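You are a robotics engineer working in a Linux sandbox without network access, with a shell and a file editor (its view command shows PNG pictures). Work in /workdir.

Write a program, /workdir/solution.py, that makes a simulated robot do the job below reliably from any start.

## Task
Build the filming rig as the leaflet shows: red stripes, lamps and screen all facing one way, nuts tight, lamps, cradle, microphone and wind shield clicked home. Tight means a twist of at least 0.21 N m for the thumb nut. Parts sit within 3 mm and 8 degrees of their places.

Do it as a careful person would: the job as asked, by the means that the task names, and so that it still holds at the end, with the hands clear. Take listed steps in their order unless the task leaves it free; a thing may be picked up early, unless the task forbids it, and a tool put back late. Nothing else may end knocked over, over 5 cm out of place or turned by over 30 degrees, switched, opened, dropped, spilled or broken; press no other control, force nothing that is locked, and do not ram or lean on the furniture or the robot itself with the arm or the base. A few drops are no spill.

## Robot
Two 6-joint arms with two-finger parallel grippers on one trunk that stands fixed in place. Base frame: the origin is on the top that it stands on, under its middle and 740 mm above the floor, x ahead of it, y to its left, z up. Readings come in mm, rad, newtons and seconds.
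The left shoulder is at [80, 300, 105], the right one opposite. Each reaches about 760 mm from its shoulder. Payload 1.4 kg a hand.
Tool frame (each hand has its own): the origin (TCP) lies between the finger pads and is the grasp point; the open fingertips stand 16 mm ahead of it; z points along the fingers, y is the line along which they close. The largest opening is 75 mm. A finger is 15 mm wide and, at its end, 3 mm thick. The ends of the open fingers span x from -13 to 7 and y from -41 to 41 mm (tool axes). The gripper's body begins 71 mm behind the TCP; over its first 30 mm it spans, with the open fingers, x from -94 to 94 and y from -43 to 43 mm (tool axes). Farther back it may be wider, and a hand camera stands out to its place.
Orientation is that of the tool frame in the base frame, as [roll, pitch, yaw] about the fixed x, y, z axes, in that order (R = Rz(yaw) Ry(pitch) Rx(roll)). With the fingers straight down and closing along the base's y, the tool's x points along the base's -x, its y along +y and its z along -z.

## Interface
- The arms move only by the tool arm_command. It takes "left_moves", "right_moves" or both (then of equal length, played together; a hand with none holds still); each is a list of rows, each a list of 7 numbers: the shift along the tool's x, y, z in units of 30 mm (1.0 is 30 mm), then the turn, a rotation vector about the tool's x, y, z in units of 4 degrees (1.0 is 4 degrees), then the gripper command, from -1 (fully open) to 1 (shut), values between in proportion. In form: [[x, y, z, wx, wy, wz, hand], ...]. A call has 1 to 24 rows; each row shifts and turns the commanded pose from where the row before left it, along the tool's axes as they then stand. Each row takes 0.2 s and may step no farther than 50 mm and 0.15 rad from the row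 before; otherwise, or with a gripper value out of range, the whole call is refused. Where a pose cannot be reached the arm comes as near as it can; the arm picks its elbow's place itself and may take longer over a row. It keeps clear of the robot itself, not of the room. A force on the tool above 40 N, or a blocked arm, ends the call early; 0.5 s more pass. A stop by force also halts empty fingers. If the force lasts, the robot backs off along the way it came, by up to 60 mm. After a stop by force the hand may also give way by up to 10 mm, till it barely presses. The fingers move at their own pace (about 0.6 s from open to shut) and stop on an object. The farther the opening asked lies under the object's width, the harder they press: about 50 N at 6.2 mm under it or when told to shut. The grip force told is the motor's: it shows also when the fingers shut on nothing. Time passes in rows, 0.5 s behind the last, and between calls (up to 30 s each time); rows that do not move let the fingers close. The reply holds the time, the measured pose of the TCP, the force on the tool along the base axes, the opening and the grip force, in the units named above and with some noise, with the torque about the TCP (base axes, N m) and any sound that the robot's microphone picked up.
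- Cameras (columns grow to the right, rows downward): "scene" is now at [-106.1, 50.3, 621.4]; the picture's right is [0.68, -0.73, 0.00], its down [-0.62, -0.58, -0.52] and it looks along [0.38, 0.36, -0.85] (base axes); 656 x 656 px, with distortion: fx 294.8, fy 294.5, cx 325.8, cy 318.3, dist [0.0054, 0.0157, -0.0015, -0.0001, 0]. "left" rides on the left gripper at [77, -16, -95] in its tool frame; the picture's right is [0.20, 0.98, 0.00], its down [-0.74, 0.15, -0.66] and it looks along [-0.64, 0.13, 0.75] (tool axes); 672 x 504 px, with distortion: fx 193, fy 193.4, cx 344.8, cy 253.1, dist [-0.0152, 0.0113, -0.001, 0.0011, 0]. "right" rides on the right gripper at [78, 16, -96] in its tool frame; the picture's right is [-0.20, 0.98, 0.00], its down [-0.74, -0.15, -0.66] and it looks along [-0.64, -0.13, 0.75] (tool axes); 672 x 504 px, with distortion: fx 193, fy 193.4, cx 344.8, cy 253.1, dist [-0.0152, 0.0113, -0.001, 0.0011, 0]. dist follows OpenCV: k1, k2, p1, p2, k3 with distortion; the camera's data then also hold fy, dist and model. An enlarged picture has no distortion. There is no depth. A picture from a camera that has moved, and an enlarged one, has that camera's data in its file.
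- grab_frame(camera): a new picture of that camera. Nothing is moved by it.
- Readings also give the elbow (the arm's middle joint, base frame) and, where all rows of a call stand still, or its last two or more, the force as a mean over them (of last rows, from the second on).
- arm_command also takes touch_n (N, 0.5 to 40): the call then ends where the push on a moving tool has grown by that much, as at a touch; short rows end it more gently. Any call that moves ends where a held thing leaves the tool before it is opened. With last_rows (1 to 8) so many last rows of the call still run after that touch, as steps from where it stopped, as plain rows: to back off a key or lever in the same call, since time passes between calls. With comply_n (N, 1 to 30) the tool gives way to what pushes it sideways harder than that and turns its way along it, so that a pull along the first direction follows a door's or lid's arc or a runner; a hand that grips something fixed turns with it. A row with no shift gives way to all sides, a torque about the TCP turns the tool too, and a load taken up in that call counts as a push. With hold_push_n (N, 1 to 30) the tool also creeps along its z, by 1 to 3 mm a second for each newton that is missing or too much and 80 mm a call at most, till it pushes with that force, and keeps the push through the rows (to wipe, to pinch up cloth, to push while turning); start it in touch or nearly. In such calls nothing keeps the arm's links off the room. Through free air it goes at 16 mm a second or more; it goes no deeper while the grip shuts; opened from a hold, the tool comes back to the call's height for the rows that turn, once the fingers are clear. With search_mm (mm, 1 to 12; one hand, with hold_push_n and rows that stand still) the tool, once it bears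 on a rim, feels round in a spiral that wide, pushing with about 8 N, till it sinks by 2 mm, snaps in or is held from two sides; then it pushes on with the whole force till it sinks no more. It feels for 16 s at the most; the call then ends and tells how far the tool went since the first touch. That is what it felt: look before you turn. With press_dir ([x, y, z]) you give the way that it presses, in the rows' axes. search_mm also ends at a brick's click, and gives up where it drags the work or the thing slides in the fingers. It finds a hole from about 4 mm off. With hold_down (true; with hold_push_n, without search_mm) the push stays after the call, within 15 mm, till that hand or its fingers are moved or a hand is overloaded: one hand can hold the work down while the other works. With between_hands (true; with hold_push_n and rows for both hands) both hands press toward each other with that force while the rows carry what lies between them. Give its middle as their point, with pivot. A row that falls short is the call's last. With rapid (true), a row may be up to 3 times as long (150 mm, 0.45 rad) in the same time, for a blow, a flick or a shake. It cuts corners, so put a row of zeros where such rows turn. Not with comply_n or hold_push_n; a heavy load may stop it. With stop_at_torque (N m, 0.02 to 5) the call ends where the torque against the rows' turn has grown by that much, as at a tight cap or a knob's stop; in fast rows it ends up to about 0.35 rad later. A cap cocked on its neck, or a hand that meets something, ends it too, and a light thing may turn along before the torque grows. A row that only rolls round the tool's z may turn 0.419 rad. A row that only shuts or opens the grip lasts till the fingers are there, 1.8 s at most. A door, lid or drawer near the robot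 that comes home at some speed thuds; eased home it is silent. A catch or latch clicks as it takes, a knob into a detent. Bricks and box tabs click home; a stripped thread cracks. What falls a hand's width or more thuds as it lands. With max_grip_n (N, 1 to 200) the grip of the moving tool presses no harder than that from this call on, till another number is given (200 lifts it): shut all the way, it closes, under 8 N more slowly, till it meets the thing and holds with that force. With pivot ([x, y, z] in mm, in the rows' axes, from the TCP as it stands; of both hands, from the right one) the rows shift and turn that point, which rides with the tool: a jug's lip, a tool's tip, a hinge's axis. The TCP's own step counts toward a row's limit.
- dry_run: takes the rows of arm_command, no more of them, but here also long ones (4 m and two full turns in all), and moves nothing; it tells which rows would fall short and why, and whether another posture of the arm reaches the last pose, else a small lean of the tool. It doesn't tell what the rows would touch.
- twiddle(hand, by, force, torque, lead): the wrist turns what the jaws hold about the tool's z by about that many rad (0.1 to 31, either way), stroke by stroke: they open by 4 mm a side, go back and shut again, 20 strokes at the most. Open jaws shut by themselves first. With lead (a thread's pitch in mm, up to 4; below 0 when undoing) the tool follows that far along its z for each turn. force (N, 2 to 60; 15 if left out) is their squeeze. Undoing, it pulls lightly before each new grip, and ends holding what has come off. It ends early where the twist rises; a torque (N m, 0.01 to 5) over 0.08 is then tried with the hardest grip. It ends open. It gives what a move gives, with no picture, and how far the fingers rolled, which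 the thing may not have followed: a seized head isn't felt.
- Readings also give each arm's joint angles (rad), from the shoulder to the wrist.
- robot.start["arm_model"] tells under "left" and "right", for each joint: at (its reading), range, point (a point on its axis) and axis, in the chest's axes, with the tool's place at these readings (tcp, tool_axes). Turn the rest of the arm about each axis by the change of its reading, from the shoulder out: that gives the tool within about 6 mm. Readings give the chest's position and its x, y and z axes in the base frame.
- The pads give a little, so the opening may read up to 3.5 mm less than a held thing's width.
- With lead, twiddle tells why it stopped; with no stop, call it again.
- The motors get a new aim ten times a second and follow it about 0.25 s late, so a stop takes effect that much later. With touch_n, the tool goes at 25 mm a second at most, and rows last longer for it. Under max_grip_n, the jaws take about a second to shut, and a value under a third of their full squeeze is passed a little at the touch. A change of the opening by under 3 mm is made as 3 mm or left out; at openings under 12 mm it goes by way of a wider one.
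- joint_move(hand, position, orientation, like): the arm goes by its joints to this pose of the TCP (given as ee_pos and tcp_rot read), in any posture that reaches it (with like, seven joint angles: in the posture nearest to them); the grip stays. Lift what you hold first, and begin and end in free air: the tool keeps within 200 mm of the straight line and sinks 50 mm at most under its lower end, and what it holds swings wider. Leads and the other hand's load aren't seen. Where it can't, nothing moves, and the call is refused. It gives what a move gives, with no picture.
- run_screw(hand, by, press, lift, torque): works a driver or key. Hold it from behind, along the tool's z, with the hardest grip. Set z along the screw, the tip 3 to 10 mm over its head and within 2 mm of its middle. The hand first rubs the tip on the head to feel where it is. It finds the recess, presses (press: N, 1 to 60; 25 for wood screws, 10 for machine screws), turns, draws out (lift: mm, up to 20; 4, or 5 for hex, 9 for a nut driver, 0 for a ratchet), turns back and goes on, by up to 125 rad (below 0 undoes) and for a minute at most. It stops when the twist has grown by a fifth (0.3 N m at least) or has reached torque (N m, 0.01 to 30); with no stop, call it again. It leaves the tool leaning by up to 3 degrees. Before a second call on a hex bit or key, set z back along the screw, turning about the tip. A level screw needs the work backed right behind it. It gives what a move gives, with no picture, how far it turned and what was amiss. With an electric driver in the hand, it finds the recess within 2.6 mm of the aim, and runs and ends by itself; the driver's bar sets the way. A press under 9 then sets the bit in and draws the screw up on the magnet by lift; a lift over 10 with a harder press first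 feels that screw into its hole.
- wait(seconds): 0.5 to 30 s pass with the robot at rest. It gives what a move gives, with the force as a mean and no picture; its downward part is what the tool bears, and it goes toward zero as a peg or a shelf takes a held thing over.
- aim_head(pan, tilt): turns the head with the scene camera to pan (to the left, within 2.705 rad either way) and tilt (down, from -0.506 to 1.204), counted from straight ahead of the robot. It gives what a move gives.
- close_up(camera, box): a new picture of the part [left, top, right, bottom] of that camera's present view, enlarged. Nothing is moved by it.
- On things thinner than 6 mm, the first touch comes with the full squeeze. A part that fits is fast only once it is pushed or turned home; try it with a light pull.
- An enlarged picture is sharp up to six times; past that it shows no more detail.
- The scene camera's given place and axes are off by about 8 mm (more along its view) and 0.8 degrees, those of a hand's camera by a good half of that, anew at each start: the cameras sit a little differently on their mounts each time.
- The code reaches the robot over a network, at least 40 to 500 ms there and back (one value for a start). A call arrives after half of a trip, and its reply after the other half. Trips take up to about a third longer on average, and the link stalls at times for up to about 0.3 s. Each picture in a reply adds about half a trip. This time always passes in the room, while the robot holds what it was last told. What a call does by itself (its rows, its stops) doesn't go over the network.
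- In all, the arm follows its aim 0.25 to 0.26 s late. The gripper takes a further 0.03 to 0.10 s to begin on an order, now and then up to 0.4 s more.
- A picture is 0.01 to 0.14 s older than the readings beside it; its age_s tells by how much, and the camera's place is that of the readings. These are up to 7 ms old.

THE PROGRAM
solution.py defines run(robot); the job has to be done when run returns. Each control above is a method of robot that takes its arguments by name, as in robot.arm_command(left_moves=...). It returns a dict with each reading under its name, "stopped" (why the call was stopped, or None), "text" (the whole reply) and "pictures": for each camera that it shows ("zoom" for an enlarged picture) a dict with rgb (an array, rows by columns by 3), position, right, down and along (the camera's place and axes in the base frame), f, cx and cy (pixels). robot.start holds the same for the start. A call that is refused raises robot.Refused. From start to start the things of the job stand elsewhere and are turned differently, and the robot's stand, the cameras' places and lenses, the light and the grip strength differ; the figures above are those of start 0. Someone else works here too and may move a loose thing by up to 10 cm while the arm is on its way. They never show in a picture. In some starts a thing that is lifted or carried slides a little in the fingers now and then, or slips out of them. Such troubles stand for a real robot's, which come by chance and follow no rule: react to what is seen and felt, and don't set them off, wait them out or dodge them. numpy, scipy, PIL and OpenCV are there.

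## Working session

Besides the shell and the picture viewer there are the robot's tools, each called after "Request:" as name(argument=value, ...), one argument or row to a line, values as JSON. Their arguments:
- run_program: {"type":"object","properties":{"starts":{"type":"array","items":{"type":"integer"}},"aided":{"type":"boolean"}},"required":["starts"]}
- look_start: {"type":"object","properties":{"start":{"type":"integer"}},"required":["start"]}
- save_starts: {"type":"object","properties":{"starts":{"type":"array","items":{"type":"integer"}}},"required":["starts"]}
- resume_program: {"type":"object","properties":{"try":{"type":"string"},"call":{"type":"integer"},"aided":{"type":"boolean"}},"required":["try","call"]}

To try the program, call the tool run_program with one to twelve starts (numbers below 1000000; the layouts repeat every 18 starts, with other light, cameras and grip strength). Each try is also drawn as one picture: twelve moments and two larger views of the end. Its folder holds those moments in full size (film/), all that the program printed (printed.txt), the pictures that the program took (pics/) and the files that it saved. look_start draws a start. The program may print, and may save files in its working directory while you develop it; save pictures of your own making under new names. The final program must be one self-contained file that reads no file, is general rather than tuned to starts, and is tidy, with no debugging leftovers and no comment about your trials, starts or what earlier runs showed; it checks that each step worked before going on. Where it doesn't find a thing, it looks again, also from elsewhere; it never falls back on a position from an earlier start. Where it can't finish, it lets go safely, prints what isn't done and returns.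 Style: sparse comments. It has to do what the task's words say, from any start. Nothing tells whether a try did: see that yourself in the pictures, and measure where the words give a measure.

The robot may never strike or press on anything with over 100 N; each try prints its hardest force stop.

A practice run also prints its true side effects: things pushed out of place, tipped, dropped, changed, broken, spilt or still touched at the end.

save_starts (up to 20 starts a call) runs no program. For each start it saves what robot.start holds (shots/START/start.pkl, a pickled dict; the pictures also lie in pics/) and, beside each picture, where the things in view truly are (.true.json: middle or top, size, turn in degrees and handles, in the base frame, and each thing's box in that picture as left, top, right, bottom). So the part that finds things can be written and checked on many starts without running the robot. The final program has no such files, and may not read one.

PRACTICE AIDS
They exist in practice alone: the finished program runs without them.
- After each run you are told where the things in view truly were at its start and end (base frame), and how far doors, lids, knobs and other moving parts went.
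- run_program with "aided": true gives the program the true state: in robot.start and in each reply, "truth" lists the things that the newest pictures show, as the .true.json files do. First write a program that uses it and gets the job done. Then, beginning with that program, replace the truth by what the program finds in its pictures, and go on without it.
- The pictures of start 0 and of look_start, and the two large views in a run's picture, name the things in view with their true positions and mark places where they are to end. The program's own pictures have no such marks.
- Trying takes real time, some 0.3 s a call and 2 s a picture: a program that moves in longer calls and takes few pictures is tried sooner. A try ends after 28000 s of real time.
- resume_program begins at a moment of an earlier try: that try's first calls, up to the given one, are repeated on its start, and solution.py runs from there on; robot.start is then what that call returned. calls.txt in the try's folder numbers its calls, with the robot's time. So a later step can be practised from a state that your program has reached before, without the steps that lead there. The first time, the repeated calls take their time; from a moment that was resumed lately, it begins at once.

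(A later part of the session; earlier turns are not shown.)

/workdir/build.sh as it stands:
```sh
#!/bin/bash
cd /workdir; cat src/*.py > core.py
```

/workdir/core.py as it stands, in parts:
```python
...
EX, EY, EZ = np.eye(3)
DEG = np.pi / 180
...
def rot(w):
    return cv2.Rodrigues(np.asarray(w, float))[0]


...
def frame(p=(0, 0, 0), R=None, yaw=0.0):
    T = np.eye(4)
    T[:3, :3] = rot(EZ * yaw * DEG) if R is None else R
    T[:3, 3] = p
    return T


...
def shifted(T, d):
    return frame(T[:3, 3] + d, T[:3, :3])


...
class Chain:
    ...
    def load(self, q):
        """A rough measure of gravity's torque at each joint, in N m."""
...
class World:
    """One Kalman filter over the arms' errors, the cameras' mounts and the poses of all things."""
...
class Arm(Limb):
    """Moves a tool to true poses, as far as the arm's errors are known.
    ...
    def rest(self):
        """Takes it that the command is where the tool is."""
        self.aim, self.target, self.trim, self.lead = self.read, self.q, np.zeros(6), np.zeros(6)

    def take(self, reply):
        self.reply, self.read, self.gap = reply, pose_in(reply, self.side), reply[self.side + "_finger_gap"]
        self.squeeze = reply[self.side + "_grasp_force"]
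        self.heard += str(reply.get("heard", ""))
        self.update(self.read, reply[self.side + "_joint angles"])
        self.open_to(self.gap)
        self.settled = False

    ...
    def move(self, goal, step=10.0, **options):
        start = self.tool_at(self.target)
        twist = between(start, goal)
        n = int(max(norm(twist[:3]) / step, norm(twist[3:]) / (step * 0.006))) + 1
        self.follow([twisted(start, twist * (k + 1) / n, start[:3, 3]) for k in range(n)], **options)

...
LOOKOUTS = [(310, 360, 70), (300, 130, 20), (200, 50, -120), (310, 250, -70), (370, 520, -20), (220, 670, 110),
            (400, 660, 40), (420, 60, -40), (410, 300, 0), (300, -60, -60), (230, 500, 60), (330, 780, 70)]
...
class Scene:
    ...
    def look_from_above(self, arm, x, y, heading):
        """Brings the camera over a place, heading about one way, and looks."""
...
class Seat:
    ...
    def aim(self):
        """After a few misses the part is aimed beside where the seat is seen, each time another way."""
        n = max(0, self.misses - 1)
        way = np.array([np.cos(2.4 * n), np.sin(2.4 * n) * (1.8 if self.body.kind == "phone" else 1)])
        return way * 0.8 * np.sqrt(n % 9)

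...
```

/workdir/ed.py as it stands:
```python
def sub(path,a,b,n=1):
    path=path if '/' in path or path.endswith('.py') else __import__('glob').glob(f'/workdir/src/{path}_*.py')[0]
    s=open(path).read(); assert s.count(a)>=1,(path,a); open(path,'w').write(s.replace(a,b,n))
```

```bash
cd /workdir && cat src/68*.py
```

```text
LOOKOUTS = [(310, 360, 70), (300, 130, 20), (200, 50, -120), (310, 250, -70), (370, 520, -20), (220, 670, 110),
            (400, 660, 40), (420, 60, -40), (410, 300, 0), (300, -60, -60), (230, 500, 60), (330, 780, 70)]
LEFT_ASIDE = tool_pose((240, 600, 180), 60, 20)


def around(points, margin):
    return np.vstack([points + margin * way for way in (EX, -EX, EY, -EY)])


class Scene:
    """The arms, the things of the job, and the ways to look at them."""

    def __init__(self, robot):
        self.world = world = World()
        self.arms = self.left, self.right = Arm(robot, world, "left"), Arm(robot, world, "right")
        self.eyes, self.right_calibrated = {arm: Eye(robot, world, arm.side, arm.camera) for arm in self.arms}, False
        for arm, eye in self.eyes.items():
            eye.fit(eye.lens, arm.fingers, 0.35)
        self.head = Eye(robot, world, "scene", world.add("head", None, pose_of(robot.start["pictures"]["scene"]), 8, 0.8))
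        world.loosen(self.head.camera, 0, (0, 0, 3), frame(self.left.chain.foot))
        self.base, self.bar, self.remote, self.shield = map(world.add, ("base", "bar", "remote", "shield"))
        self.nuts = [world.add("nut"), world.add("nut")]
        lamp_tray, phone_tray = world.add("lamp tray"), world.add("phone tray")

        def slotted(kind, tray, *place):
            body = world.add(kind, tray, frame(place), (0.4, 0.4, 0.1), (0.7, 0.7, len(PARTS[kind].turns) == 1))
            body.homes.append((tray, body.local))
            return body

        self.lamps = [slotted("lamp", lamp_tray, -50, y, 8) for y in (48, -48)]
        self.batteries = [slotted("battery", lamp_tray, 10, y, 4) for y in (-48, 48)]
        self.filters = [slotted("filter", lamp_tray, 60, y, 4) for y in (-48, 48)]
        self.phone, self.cradle = slotted("phone", phone_tray, -60, 0, 4), slotted("cradle", phone_tray, -5, 0, 8)
        self.tubes = [slotted("tube", phone_tray, 55, y, 4) for y in (0, 62)]
        self.microphone = slotted("microphone", phone_tray, 55, -62, 8)

    def standing(self):
        """The things that stand on the table, the large ones first."""
        things = [b for b in self.world.bodies if b.parent is None and b.kind not in ("tool", "head")]
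        return sorted(things, key=lambda b: -np.ptp(b.shape.corners[:, :2], axis=0).prod())

    def other(self, arm):
        return self.right if arm is self.left else self.left

    def holder(self, body):
        return next((arm for arm in self.arms if body.parent is arm.tool), None)

    def lose(self, body):
        body.astray = body.pose
        self.world.put(body, None, None, 0, 0)

    def make_way(self, arm):
        """Takes the other hand out of the space between the arms."""
        other, aside = self.other(arm), self.right.home if arm is self.left else LEFT_ASIDE
        if norm(between(other.pose, aside)[:3]) > 80:
            other.travel(aside)

    def look(self, arm, points=None):
        """Takes a picture and follows all that is known in it; a wide one is searched for the rest."""
        world, eye = self.world, self.eyes[arm]
        view = eye.picture(points)
        self.view, self.looker = view, arm
        holder = self.holder(self.shield)
        self.shield.shape = shield_shape(self.shield.local[1, :3], holder.gap + 1) if holder else SHAPES["shield"]
        found = [b for b in self.standing() if b.local is not None]
        for body in sorted(found, key=lambda b: eye.uncovered(view, world.family(b)).sum()):
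            self.follow_standing(arm, body)
        for body in world.bodies:
            if body.kind in PARTS and self.holder(body):
                self.follow_held(eye, view, body)
        for body in self.standing() if points is None else ():
            if (body.local is None or body.misses) and body.astray is None and eye.find(view, body):
                body.misses = 0
                self.doubt_overlaps(body)

    def follow_standing(self, arm, body):
        world, eye, level = self.world, self.eyes[arm], frame(body.middle)

        def loosen():
            arm.fade(0)
            world.loosen(body, (2, 2, 0), (0, 0, 10 if body.kind == "nut" else 1.5), level)

        if body.kind in PARTS:
            world.loosen(body, (0.6, 0.6, 0), (0, 0, 3 if body.kind == "nut" else 0), level)
        body.share = eye.fit(self.view, world.family(body), doubts=[(0.85, loosen)])
        if body.share > 0.55:
            body.misses = 0
        elif body.share < 0.5 and eye.in_plain_view(self.view, body):
            body.misses += 1

    def follow_held(self, eye, view, body):
        """A held part may have slid between the pads."""
        world, holder = self.world, self.holder(body)

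        def slid(shift, turn, by=0):
            def loosen():
                body.local = frame(R=rot(EY * by * DEG)) @ body.local
                world.loosen(body, (shift, 0.5, shift), (1, turn, 1), holder.pose)
                if eye is self.eyes[self.other(holder)]:
                    world.loosen(body, 3, 2)
            return loosen

        world.loosen(body, (0.2, 0, 0.2), (0, 0.3, 2 * (body.kind == "nut")), holder.pose)
        doubts = [(0.85, slid(3, 4)), (0.75, slid(9, 8))] + [(0.6, slid(9, 8, by)) for by in (-20, 20, -40, 40)]
        body.share = eye.fit(view, [body], doubts=doubts)

    def look_with_head(self, body):
        """A second view of a part that is held over the rig."""
        world, head = self.world, self.head
        view = head.picture(around(np.vstack([body.corners, self.bar.corners, self.base.corners]), 25))
        for arm in self.arms:
            joints = arm.chain.forward(arm.q)[1]
            view.cover(np.vstack(np.linspace(joints[:-1], joints[1:], 12)), 42)
        world.loosen(head.camera, 1, 0.1)
        if head.fit(view, world.family(self.base), 0.4) >= 0.4:
            self.follow_held(head, view, body)

    def doubt_overlaps(self, body):
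        room = Obstacles(self.world.family(body))
        for other in self.standing():
            if other is not body and other.local is not None and room.gap(cloud([other], frame()), table=False) < -3:
                other.misses += 1

    def close_look(self, arm, body, down=0):
        self.look(arm, around(np.vstack([body.corners, body.corners - down * EZ]), 14))

    def sees(self, arm, body, shift=1, turn=5, least=0.58):
        """Whether the last picture bears out a body's pose, or one within some doubt of it."""
        eye = self.eyes[arm]
        if eye.agreement(self.view, body) < 0.72:
            eye.fit(self.view, [body], doubts=[(1, lambda: self.world.loosen(body, shift, turn))])
        return not eye.agreement(self.view, body) < least

    def look_from_above(self, arm, x, y, heading):
        """Brings the camera over a place, heading about one way, and looks."""
        poses, costs = [], []
        for turn in range(-90, 91, 30):
            for height in (205, 235, 265):
                at = np.r_[x, y, height] - apply(frame(yaw=heading + turn), (50, 0, 0))
                out = unit((at - arm.chain.foot) * (1, 1, 0))
                for lean in range(0, 55, 5):
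                    poses.append(twisted(tool_pose(at, heading + turn, 0), np.r_[0, 0, 0, np.cross(out, EZ) * lean * DEG], at))
                    costs.append(abs(turn) / 3 + lean + height / 10)
        q = arm.joints_for(poses)
        costs = np.where((arm.room(q) > 3) & (arm.chain.self_gap(q) > 10), costs, np.inf)
        self.make_way(arm)
        for k in np.argsort(costs):
            if costs[k] < np.inf and arm.clearance(poses[k]) >= 20:
                arm.travel(poses[k])
                self.look(arm)
                return True

    def look_at(self, arm, body):
        self.look_from_above(arm, *body.middle[:2], arm.bearing(body.middle))

    def locate(self, body):
        """Searches for a thing that is not found yet, or was not seen where it had been."""
        if body.local is not None and not body.misses:
            return
        last = body.astray if body.local is None else body.pose
        places = list(LOOKOUTS)
        if last is not None:
            places.sort(key=lambda place: norm(place[:2] - last[:2, 3]))
            places.insert(0, (*last[:2, 3], self.left.bearing(last[:3, 3])))
        for place in places + [np.add(place, (0, 0, 70)) for place in places] if body.astray is None else ():
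            self.look_from_above(self.left, *place)
            if body.local is not None and not body.misses:
                return
        last = frame(LOOKOUTS[0][:2] + (0,)) if last is None else last
        if body.kind not in PARTS or not any(self.search(body, last, np.add(places, (0, 0, turn))) for turn in (0, 70)):
            raise Lost(f"the {body.kind} is not to be found")

    def search(self, body, last, places):
        """Looks for a part that may have fallen: first where it was, then for its outline all over the table."""
        arm = self.left
        self.world.put(body, None, None, 0, 0)
        body.astray, tried = last, []
        for home in body.known_homes():
            if norm((home - last)[:3, 3]) < 80 and self.make_out(arm, body, apply(home, (body.top - 10) * EZ), last):
                return True
        for place in places:
            if not self.look_from_above(arm, *place):
                continue
            scan = Scan(self.eyes[arm], self.view, body, np.r_[place[:2], 0], 5)
            found = scan.lying(np.add(spots((-130, 0, 130), (-130, 0, 130), 0), np.r_[place[:2], 0]), 65)
            likely = [apply(pose, body.shape.middle) for pose in scan.apart(found, 3, 40, body.shape.middle[None])]
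            for at in likely + [np.minimum(apply(last, body.shape.middle), (np.inf, np.inf, 30))]:
                if all(norm(at[:2] - other[:2]) > 25 for other in tried):
                    tried.append(at)
                    if self.make_out(arm, body, at, last):
                        return True
        return False

    def make_out(self, arm, body, at, last):
        """Tells whether a part lies at a place, and how; views from two sides have to agree on it."""
        eye, guesses, verdicts = self.eyes[arm], None, []
        for turn in (-35, 45, -90, 100):
            self.world.put(body, None, None, 0, 0)
            if self.look_from_above(arm, *at[:2], arm.bearing(at) + turn) and eye.hidden(around(at + 10 * EZ, 12)) < 0.5:
                self.look(arm, around(at, norm(np.ptp(body.shape.corners, axis=0)) / 2 + 25))
                guesses = self.weigh(body, guesses or self.first_guesses(body, at, last), last) or guesses
                verdicts.append(body.local is not None and eye.agreement(self.view, body) > 0.6
                                and self.overlap(body) < (4 if verdicts else 10))
                if sum(verdicts) == 2:
                    body.misses = 0
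                    self.doubt_overlaps(body)
                    return True
                if not verdicts[0] or len(verdicts) == 3:
                    break
        self.world.put(body, None, None, 0, 0)

    def overlap(self, body):
        """How deep a part would be in the table or in what it cannot have knocked aside, unless in its slot or seat."""
        if any(norm((home - body.pose)[:2, 3]) < 6 for home in body.known_homes()):
            return 0
        things = [b for b in self.world.things(but=body) if b.parent or 2 * len(b.shape.skin) > len(body.shape.skin)]
        return -min(Obstacles(things).gap(cloud([body], frame()), 0), Obstacles([body]).gap(cloud(things, frame()), 0, False))

    def first_guesses(self, body, at, last):
        scan = Scan(self.eyes[self.looker], self.view, body, at, 3)
        poses = scan.apart(scan.leaning(scan.lying([at], 30)), 8, 5)
        poses += [T for T in (last, *body.known_homes()) if norm((apply(T, body.shape.middle) - at)[:2]) < 60]
        first, middle = self.world.save(), frame(body.shape.middle)
        fitted = [pose for _, pose in self.weigh(body, [(0, pose) for pose in poses], last)]
        self.world.restore(first)
        flipped = [pose @ middle @ frame(R=rot(np.pi * axis)) @ inv(middle) for pose in (fitted or poses)[:2] for axis in (EX, EY, EZ)]
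        return [(0, pose) for pose in fitted[:6] + flipped]

    def weigh(self, body, guesses, last):
        """Fits each guess to the picture and adds to its score; the world is left with the best."""
        world, eye = self.world, self.eyes[self.looker]
        first, weighed = world.save(), []
        for score, pose in guesses:
            world.put(body, None, pose, 0, 0)
            world.loosen(body, 2.5, 4, frame(body.middle))
            eye.fit(self.view, [body], 0, [(0.9, lambda: world.loosen(body, (4, 4, 10), 12, frame(body.middle)))])
            ayes, votes = eye.votes(self.view, body)
            turned = norm(between(last, body.pose)[3:]) if len(PARTS[body.kind].turns) == 1 else lean_of(inv(last) @ body.pose) * DEG
            if ayes > 0.4 * votes:
                score += (ayes - 0.4 * votes) * (1 - 0.04 * turned) / max(1, self.overlap(body) / 4)
                weighed.append((score, body.pose, world.save()))
            world.restore(first)
        weighed.sort(key=lambda guess: -guess[0])
        if weighed:
            world.restore(weighed[0][2])
        return [guess[:2] for guess in weighed]

    def survey(self):
        for place in LOOKOUTS[:6]:
            self.look_from_above(self.left, *place)
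        for body in self.standing():
            self.locate(body)

    def calibrate_right(self):
        """Lets the right hand look at what the left one has found, to learn its own errors."""
        if not self.right_calibrated:
            for place in ((230, -40, 60), (260, 60, 100), (300, 120, 20), (200, 150, 70)):
                self.look_from_above(self.right, *place)
            self.right_calibrated = True

    def free_spot(self, arm, body):
        """A place on the table, well within reach, also the left arm's, with room round it."""
        room = Obstacles(self.world.things(but=body))
        places = np.mgrid[150:420:15, -400:700:15, 10:11].reshape(3, -1).T
        reach = norm(places - arm.chain.foot, axis=1)
        places = places[(reach > 260) & (reach < 390)]
        costs = [norm(at - body.pose[:3, 3]) / 10 + max(0, norm(at - self.left.chain.foot) - 410) / 2
                 - room.gap(at + np.outer((0, 40, 80), EZ), 70, table=False) for at in places]
        return frame(places[np.argmin(costs)] * (1, 1, 0))
```

```bash
cd /workdir && time OMP_NUM_THREADS=1 python3 /tmp/plan_cmp.py $(for n in $(seq 0 17); do echo $n:6; done) | grep -v "^   old" | cut -c1-170
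```

```text
layout 0 off 6 base [240. 400.]
   new l0 battery w35.6 at[-1.  0. 51.] drop11 head0 tilt15 | h40 lean 1.5 room 2 | h28 lean 0.0 room 3 | h11 lean 0.0 room 7
   new l0 phone w8.4 at[-0. 20. 56.] drop0 head90 tilt20 | h36 lean 3.0 room 2 | h19 lean 0.0 room 3 | h0 lean 0.0 room 7
layout 1 off 6 base [240. 400.]
   new l0 battery w35.6 at[-1.  0. 51.] drop11 head0 tilt15 | h40 lean 1.5 room 2 | h28 lean 0.0 room 3 | h11 lean 0.0 room 7
   new l0 phone w8.4 at[-0. 20. 56.] drop0 head90 tilt20 | h36 lean 3.0 room 2 | h19 lean 0.0 room 3 | h0 lean 0.0 room 7
layout 2 off 6 base [240. 300.]
   new l0 battery w35.6 at[-1.  0. 51.] drop11 head0 tilt20 | h40 lean 0.5 room 2 | h28 lean 0.0 room 4 | h11 lean 0.0 room 7
   new l0 battery w35.6 at[-1.  0. 51.] drop11 head0 tilt20 | h40 lean 0.5 room 2 | h28 lean 0.0 room 4 | h11 lean 0.0 room 7
   new l0 phone w8.4 at[-0. 58. 42.] drop0 head90 tilt15 | h36 lean 10.0 room 2 | h19 lean 4.5 room 2 | h0 lean 0.0 room 3
layout 3 off 6 base [240. 400.]
   new l0 battery w35.6 at[-1.  0. 51.] drop11 head0 tilt15 | h40 lean 1.5 room 2 | h28 lean 0.0 room 3 | h11 lean 0.0 room 7
   new l0 filter w45.6 at[-2.  0. 48.] drop15 head0 tilt15 | h48 lean 4.0 room 2 | h46 lean 3.5 room 2 | h15 lean 0.0 room 6
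   new l0 phone w8.4 at[-0. 20. 56.] drop0 head90 tilt20 | h36 lean 3.0 room 2 | h19 lean 0.0 room 3 | h0 lean 0.0 room 7
layout 4 off 6 base [240. 350.]
   new l0 battery w35.6 at[-1.  0. 51.] drop11 head0 tilt15 | h40 lean 2.0 room 2 | h28 lean 0.0 room 3 | h11 lean 0.0 room 7
   new l0 battery w35.6 at[-1.  0. 51.] drop11 head0 tilt20 | h40 lean 3.0 room 2 | h28 lean 0.0 room 2 | h11 lean 0.0 room 6
   new l0 phone w8.4 at[ 0. 45. 42.] drop0 head90 tilt15 | h36 lean 5.0 room 2 | h19 lean 0.0 room 2 | h0 lean 0.0 room 6
layout 5 off 6 base [240. 400.]
   new l0 battery w35.6 at[-1.  0. 51.] drop11 head0 tilt15 | h40 lean 1.5 room 2 | h28 lean 0.0 room 3 | h11 lean 0.0 room 7
   new l0 filter w45.6 at[-2.  0. 55.] drop15 head0 tilt20 | h48 lean 0.0 room 2 | h46 lean 0.0 room 3 | h15 lean 0.0 room 10
   new l0 phone w8.4 at[-0. 20. 56.] drop0 head90 tilt20 | h36 lean 3.0 room 2 | h19 lean 0.0 room 3 | h0 lean 0.0 room 7
layout 6 off 6 base [240. 400.]
   new l0 battery w35.6 at[-1.  0. 51.] drop11 head0 tilt15 | h40 lean 1.5 room 2 | h28 lean 0.0 room 3 | h11 lean 0.0 room 7
   new l0 filter w45.6 at[-2.  0. 55.] drop15 head0 tilt20 | h48 lean 0.0 room 2 | h46 lean 0.0 room 3 | h15 lean 0.0 room 10
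   new l0 phone w8.4 at[-0. 20. 56.] drop0 head90 tilt20 | h36 lean 3.0 room 2 | h19 lean 0.0 room 3 | h0 lean 0.0 room 7
layout 7 off 6 base [240. 300.]
   new l0 battery w35.6 at[-1.  0. 51.] drop11 head0 tilt20 | h40 lean 0.5 room 2 | h28 lean 0.0 room 4 | h11 lean 0.0 room 7
   new l0 battery w11.7 at[-0.  0. 52.] drop11 head-90 tilt20 | h40 lean 0.0 room 2 | h28 lean 0.0 room 5 | h11 lean 0.0 room 8
   new l0 phone w8.4 at[-0. 58. 42.] drop0 head90 tilt15 | h36 lean 10.0 room 2 | h19 lean 4.5 room 2 | h0 lean 0.0 room 3
layout 8 off 6 base [240. 400.]
   new l0 battery w35.6 at[-1.  0. 51.] drop11 head0 tilt15 | h40 lean 1.5 room 2 | h28 lean 0.0 room 3 | h11 lean 0.0 room 7
   new l0 filter w45.6 at[-2.  0. 55.] drop15 head0 tilt20 | h48 lean 0.0 room 2 | h46 lean 0.0 room 3 | h15 lean 0.0 room 10
   new l0 phone w8.4 at[-0. 20. 56.] drop0 head90 tilt20 | h36 lean 3.0 room 2 | h19 lean 0.0 room 3 | h0 lean 0.0 room 7
layout 9 off 6 base [240. 300.]
   new l0 battery w35.6 at[-1.  0. 51.] drop11 head0 tilt20 | h40 lean 0.5 room 2 | h28 lean 0.0 room 4 | h11 lean 0.0 room 7
   new l0 battery w35.6 at[-1.  0. 51.] drop11 head0 tilt20 | h40 lean 0.5 room 2 | h28 lean 0.0 room 4 | h11 lean 0.0 room 7
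   new l0 phone w8.4 at[-0. 58. 42.] drop0 head90 tilt15 | h36 lean 10.0 room 2 | h19 lean 4.5 room 2 | h0 lean 0.0 room 3
layout 10 off 6 base [240. 300.]
   new l0 battery w35.6 at[-1.  0. 51.] drop11 head0 tilt20 | h40 lean 0.5 room 2 | h28 lean 0.0 room 4 | h11 lean 0.0 room 7
   new l0 phone w8.4 at[ 0. 58. 42.] drop0 head90 tilt20 | h36 lean 9.0 room 2 | h19 lean 4.0 room 2 | h0 lean 0.0 room 3
layout 11 off 6 base [240. 400.]
   new l0 battery w35.6 at[-1.  0. 51.] drop11 head0 tilt15 | h40 lean 1.5 room 2 | h28 lean 0.0 room 3 | h11 lean 0.0 room 7
   new l0 phone w8.4 at[-0. 20. 56.] drop0 head90 tilt20 | h36 lean 3.0 room 2 | h19 lean 0.0 room 3 | h0 lean 0.0 room 7
layout 12 off 6 base [240. 300.]
   new l0 battery w35.6 at[-1.  0. 51.] drop11 head0 tilt20 | h40 lean 0.5 room 2 | h28 lean 0.0 room 4 | h11 lean 0.0 room 7
   new l0 battery w35.6 at[-1.  0. 51.] drop11 head0 tilt20 | h40 lean 0.5 room 2 | h28 lean 0.0 room 4 | h11 lean 0.0 room 7
   new l0 phone w8.4 at[-0. 58. 42.] drop0 head90 tilt15 | h36 lean 10.0 room 2 | h19 lean 4.5 room 2 | h0 lean 0.0 room 3
layout 13 off 6 base [240. 350.]
   new l0 battery w35.6 at[-1.  0. 51.] drop11 head0 tilt15 | h40 lean 2.0 room 2 | h28 lean 0.0 room 3 | h11 lean 0.0 room 7
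   new l0 battery w35.6 at[-1.  0. 51.] drop11 head0 tilt20 | h40 lean 3.0 room 2 | h28 lean 0.0 room 2 | h11 lean 0.0 room 6
   new l0 phone w8.4 at[ 0. 45. 42.] drop0 head90 tilt15 | h36 lean 5.0 room 2 | h19 lean 0.0 room 2 | h0 lean 0.0 room 6
layout 14 off 6 base [240. 300.]
   new l0 battery w35.6 at[-1.  0. 51.] drop11 head0 tilt20 | h40 lean 0.5 room 2 | h28 lean 0.0 room 4 | h11 lean 0.0 room 7
   new l0 battery w11.7 at[-0.  0. 52.] drop11 head-90 tilt20 | h40 lean 0.0 room 2 | h28 lean 0.0 room 5 | h11 lean 0.0 room 8
   new l0 phone w8.4 at[ 0. 58. 42.] drop0 head90 tilt20 | h36 lean 9.0 room 2 | h19 lean 4.0 room 2 | h0 lean 0.0 room 3
layout 15 off 6 base [240. 300.]
   new l0 battery w35.6 at[-1.  0. 51.] drop11 head0 tilt20 | h40 lean 0.5 room 2 | h28 lean 0.0 room 4 | h11 lean 0.0 room 7
   new l0 battery w35.6 at[-1.  0. 51.] drop11 head0 tilt20 | h40 lean 0.5 room 2 | h28 lean 0.0 room 4 | h11 lean 0.0 room 7
   new l0 phone w8.4 at[ 0. 58. 42.] drop0 head90 tilt20 | h36 lean 9.0 room 2 | h19 lean 4.0 room 2 | h0 lean 0.0 room 3
layout 16 off 6 base [240. 400.]
   new l0 battery w35.6 at[-1.  0. 51.] drop11 head0 tilt15 | h40 lean 1.5 room 2 | h28 lean 0.0 room 3 | h11 lean 0.0 room 7
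   new l0 filter w45.6 at[-2.  0. 55.] drop15 head0 tilt20 | h48 lean 0.0 room 2 | h46 lean 0.0 room 3 | h15 lean 0.0 room 10
   new l0 phone w8.4 at[-0. 45. 42.] drop0 head90 tilt20 | h36 lean 0.0 room 5 | h19 lean 0.0 room 9 | h0 lean 0.0 room 13
layout 17 off 6 base [240. 300.]
   new l0 battery w35.6 at[-1.  0. 51.] drop11 head0 tilt20 | h40 lean 0.5 room 2 | h28 lean 0.0 room 4 | h11 lean 0.0 room 7
   new l0 battery w11.7 at[-0. -0. 52.] drop11 head-90 tilt15 | h40 lean 3.0 room 2 | h28 lean 0.0 room 2 | h11 lean 0.0 room 6
   new l0 phone w8.4 at[-0. 58. 42.] drop0 head90 tilt15 | h36 lean 10.0 room 2 | h19 lean 4.5 room 2 | h0 lean 0.0 room 3
real	0m43.531s
user	1m24.293s
sys	0m0.276s
```

```bash
cd /workdir && python3 - <<'E'
from ed import sub
sub('68','''        for place in LOOKOUTS[:6]:
            self.look_from_above(self.left, *place)
''','''        for place in LOOKOUTS[:6]:
            with suppress(Trouble):
                self.look_from_above(self.left, *place)
''')
E
./build.sh; cat > /tmp/short_t.py <<'E'
import sys,pickle; sys.path.insert(0,'/workdir')
from core import *
np.set_printoptions(precision=1,suppress=True,linewidth=200)
start,log=pickle.load(open('/workdir/runs/038_start2037/log.pkl','rb'))
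class R:
    class Refused(Exception): pass
    def __init__(s): s.start=start; s.cmd=None; s.n=0
    def arm_command(s,left_moves,**k):
        s.n+=1; short=s.n==1
        for row in left_moves[:1] if short else left_moves: s.cmd=s.cmd@frame(np.array(row[:3])*30,rot(np.array(row[3:6])*4*DEG))
        print('rows',len(left_moves),'command',s.cmd[:3,3],type(left_moves),type(left_moves[0][0]))
        return log[258][2] if short else log[257][2]
    def joint_move(s,**k): print('joint_move refused'); raise s.Refused('no way')
r=R(); a=Arm(r,World(),'left'); a.take(log[257][2]); a.rest()
a.aim=r.cmd=shifted(a.read,np.array([-30.,10,-35]))
try: a.move(shifted(a.pose,20*EZ),step=4)
except Trouble as e: print('Trouble:',e)
print('aim',a.aim[:3,3],'command',r.cmd[:3,3],'read',a.read[:3,3])
E
python3 /tmp/short_t.py; python3 -m pyflakes core.py 2>/dev/null; diff old/core_036.py core.py
```

```text
rows 7 command [185.3 272.  132.1] <class 'list'> <class 'float'>
rows 1 command [200.8 267.  148. ] <class 'list'> <class 'float'>
joint_move refused
Trouble: a pose is out of reach
aim [200.3 267.  147.9] command [200.8 267.  148. ] read [200.3 267.  147.9]
6a7
> import re
667a669,673
>     def room(self, q):
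>         """How far the joints are from their limits, and the hand from folding against the forearm, in degrees."""
>         true = (q + self.bend(q)) / DEG
>         return np.fmin(self.chain.room(q), 87 + np.abs(true[..., 5]) / 14 - true[..., 3])
> 
930c936
<         """The rows that lead the command through some poses."""
---
>         """The rows that lead the command through some poses, each with the pose at which it ends."""
936c942,950
<                 yield [float(v) for v in (*step[:3, 3] / 30, *rotvec(step[:3, :3]) / (4 * DEG), self.hand)]
---
>                 yield [float(v) for v in (*step[:3, 3] / 30, *rotvec(step[:3, :3]) / (4 * DEG), self.hand)], b
> 
>     def send(self, steps, **options):
>         """Runs some rows. One that falls short is the last to run, and the command stays at its pose."""
>         rows, ends = zip(*steps)
>         self.take(self.robot.arm_command(**{self.side + "_moves": list(rows)}, **options))
>         short = re.search(r"out of reach.*?row (\d+)", self.reply["text"])
>         self.aim = ends[int(short[1]) - 1 if short else -1]
>         return not short
944,945c958,959
<         rows, self.aim = list(self.rows(poses)), [self.aim, *poses][-1]
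<         for i in range(0, len(rows), 24):
---
>         steps = list(self.rows(poses))
>         for i in range(0, len(steps), 24):
947c961,963
<                 self.take(self.robot.arm_command(**{self.side + "_moves": rows[i:i + 24]}, **options))
---
>                 if not self.send(steps[i:i + 24], **options) and not self.reply["stopped"]:
>                     self.send(self.rows([self.read]))
>                     self.check("a pose is out of reach")
989a1006,1010
>     def lead_for(self, q, push, at=None):
>         """How far the joints have to aim past postures for the tool to press down at a point with a force."""
>         T, points, axes = self.chain.forward(q + self.bend(q))
>         return (np.cross((T[:3, 3] if at is None else at) - points, -EZ * push / 1000) * axes).sum(-1) / self.STIFFNESS
> 
995,997c1016
<         T, points, axes = self.chain.forward(q[-1] + self.bend(q[-1]))
<         torque = (np.cross((T[:3, 3] if at is None else at) - points, -EZ * push / 1000) * axes).sum(1)
<         lead = torque / self.STIFFNESS
---
>         lead = self.lead_for(q[-1], push, at)
1027c1046
<         if self.chain.room(end) < 0:
---
>         if self.room(end) < 0:
1057c1076
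<         rooms = self.chain.room(self.joints_for(poses))
---
>         rooms = self.room(self.joints_for(poses))
1092c1111
<         backs = [[b] for b in backs[self.chain.room(backs) > 1]]
---
>         backs = [[b] for b in backs[self.room(backs) > 1]]
1098c1117
<             found = found[(self.chain.room(found) > 1) & (self.chain.self_gap(found) > 4)]
---
>             found = found[(self.room(found) > 1) & (self.chain.self_gap(found) > 4)]
1381c1400
< def strain(arm, goals, slack=0):
---
> def strain(arm, goals, slack=0, press_at=None):
1386c1405
<         room, gap = arm.chain.room(q), np.nan_to_num(arm.chain.self_gap(q), nan=-99).min(1)
---
>         room, gap = arm.room(q), np.nan_to_num(arm.chain.self_gap(q), nan=-99).min(1)
1388,1390c1407,1411
<         room = room.min(1)
<         cost = (12 - room).clip(0) / 4 + (2 - room).clip(0) + (20 - gap).clip(0) / 10 + np.abs(q[..., 5]).max(1) ** 2 / 3
<         cost += np.abs(q[:, 0, 4] - np.pi / 2)
---
>         cost = (12 - arm.chain.room(q).min(1)).clip(0) / 4 + (2 - room.min(1)).clip(0) + (20 - gap).clip(0) / 10
>         cost += np.abs(q[..., 5]).max(1) ** 2 / 3 + np.abs(q[:, 0, 4] - np.pi / 2)
>         if press_at is not None:
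>             pressing = arm.chain.self_gap(q[:, 0] + arm.lead_for(q[:, 0], 22, press_at))
>             cost += np.nan_to_num(3 - pressing).clip(0) / 2
1404c1425,1426
<         self.floor = strain(arm, np.reshape(goals, (-1, 2, 4, 4)), slack) + [grasp.cost / 2 for grasp in grasps]
---
>         press_at = pose[:3, 3] if entry is not None and PARTS[body.kind].clicks else None
>         self.floor = strain(arm, np.reshape(goals, (-1, 2, 4, 4)), slack, press_at) + [grasp.cost / 2 for grasp in grasps]
1817c1839
<         costs = np.where((arm.chain.room(q) > 3) & (arm.chain.self_gap(q) > 10), costs, np.inf)
---
>         costs = np.where((arm.room(q) > 3) & (arm.chain.self_gap(q) > 10), costs, np.inf)
1922c1944,1945
<             self.look_from_above(self.left, *place)
---
>             with suppress(Trouble):
>                 self.look_from_above(self.left, *place)
```

```bash
cd /workdir && cp core.py solution.py && cp core.py old/core_039.py && cp -r src old/src_039 && python3 -c "import solution"
```

```text
(no output)
```

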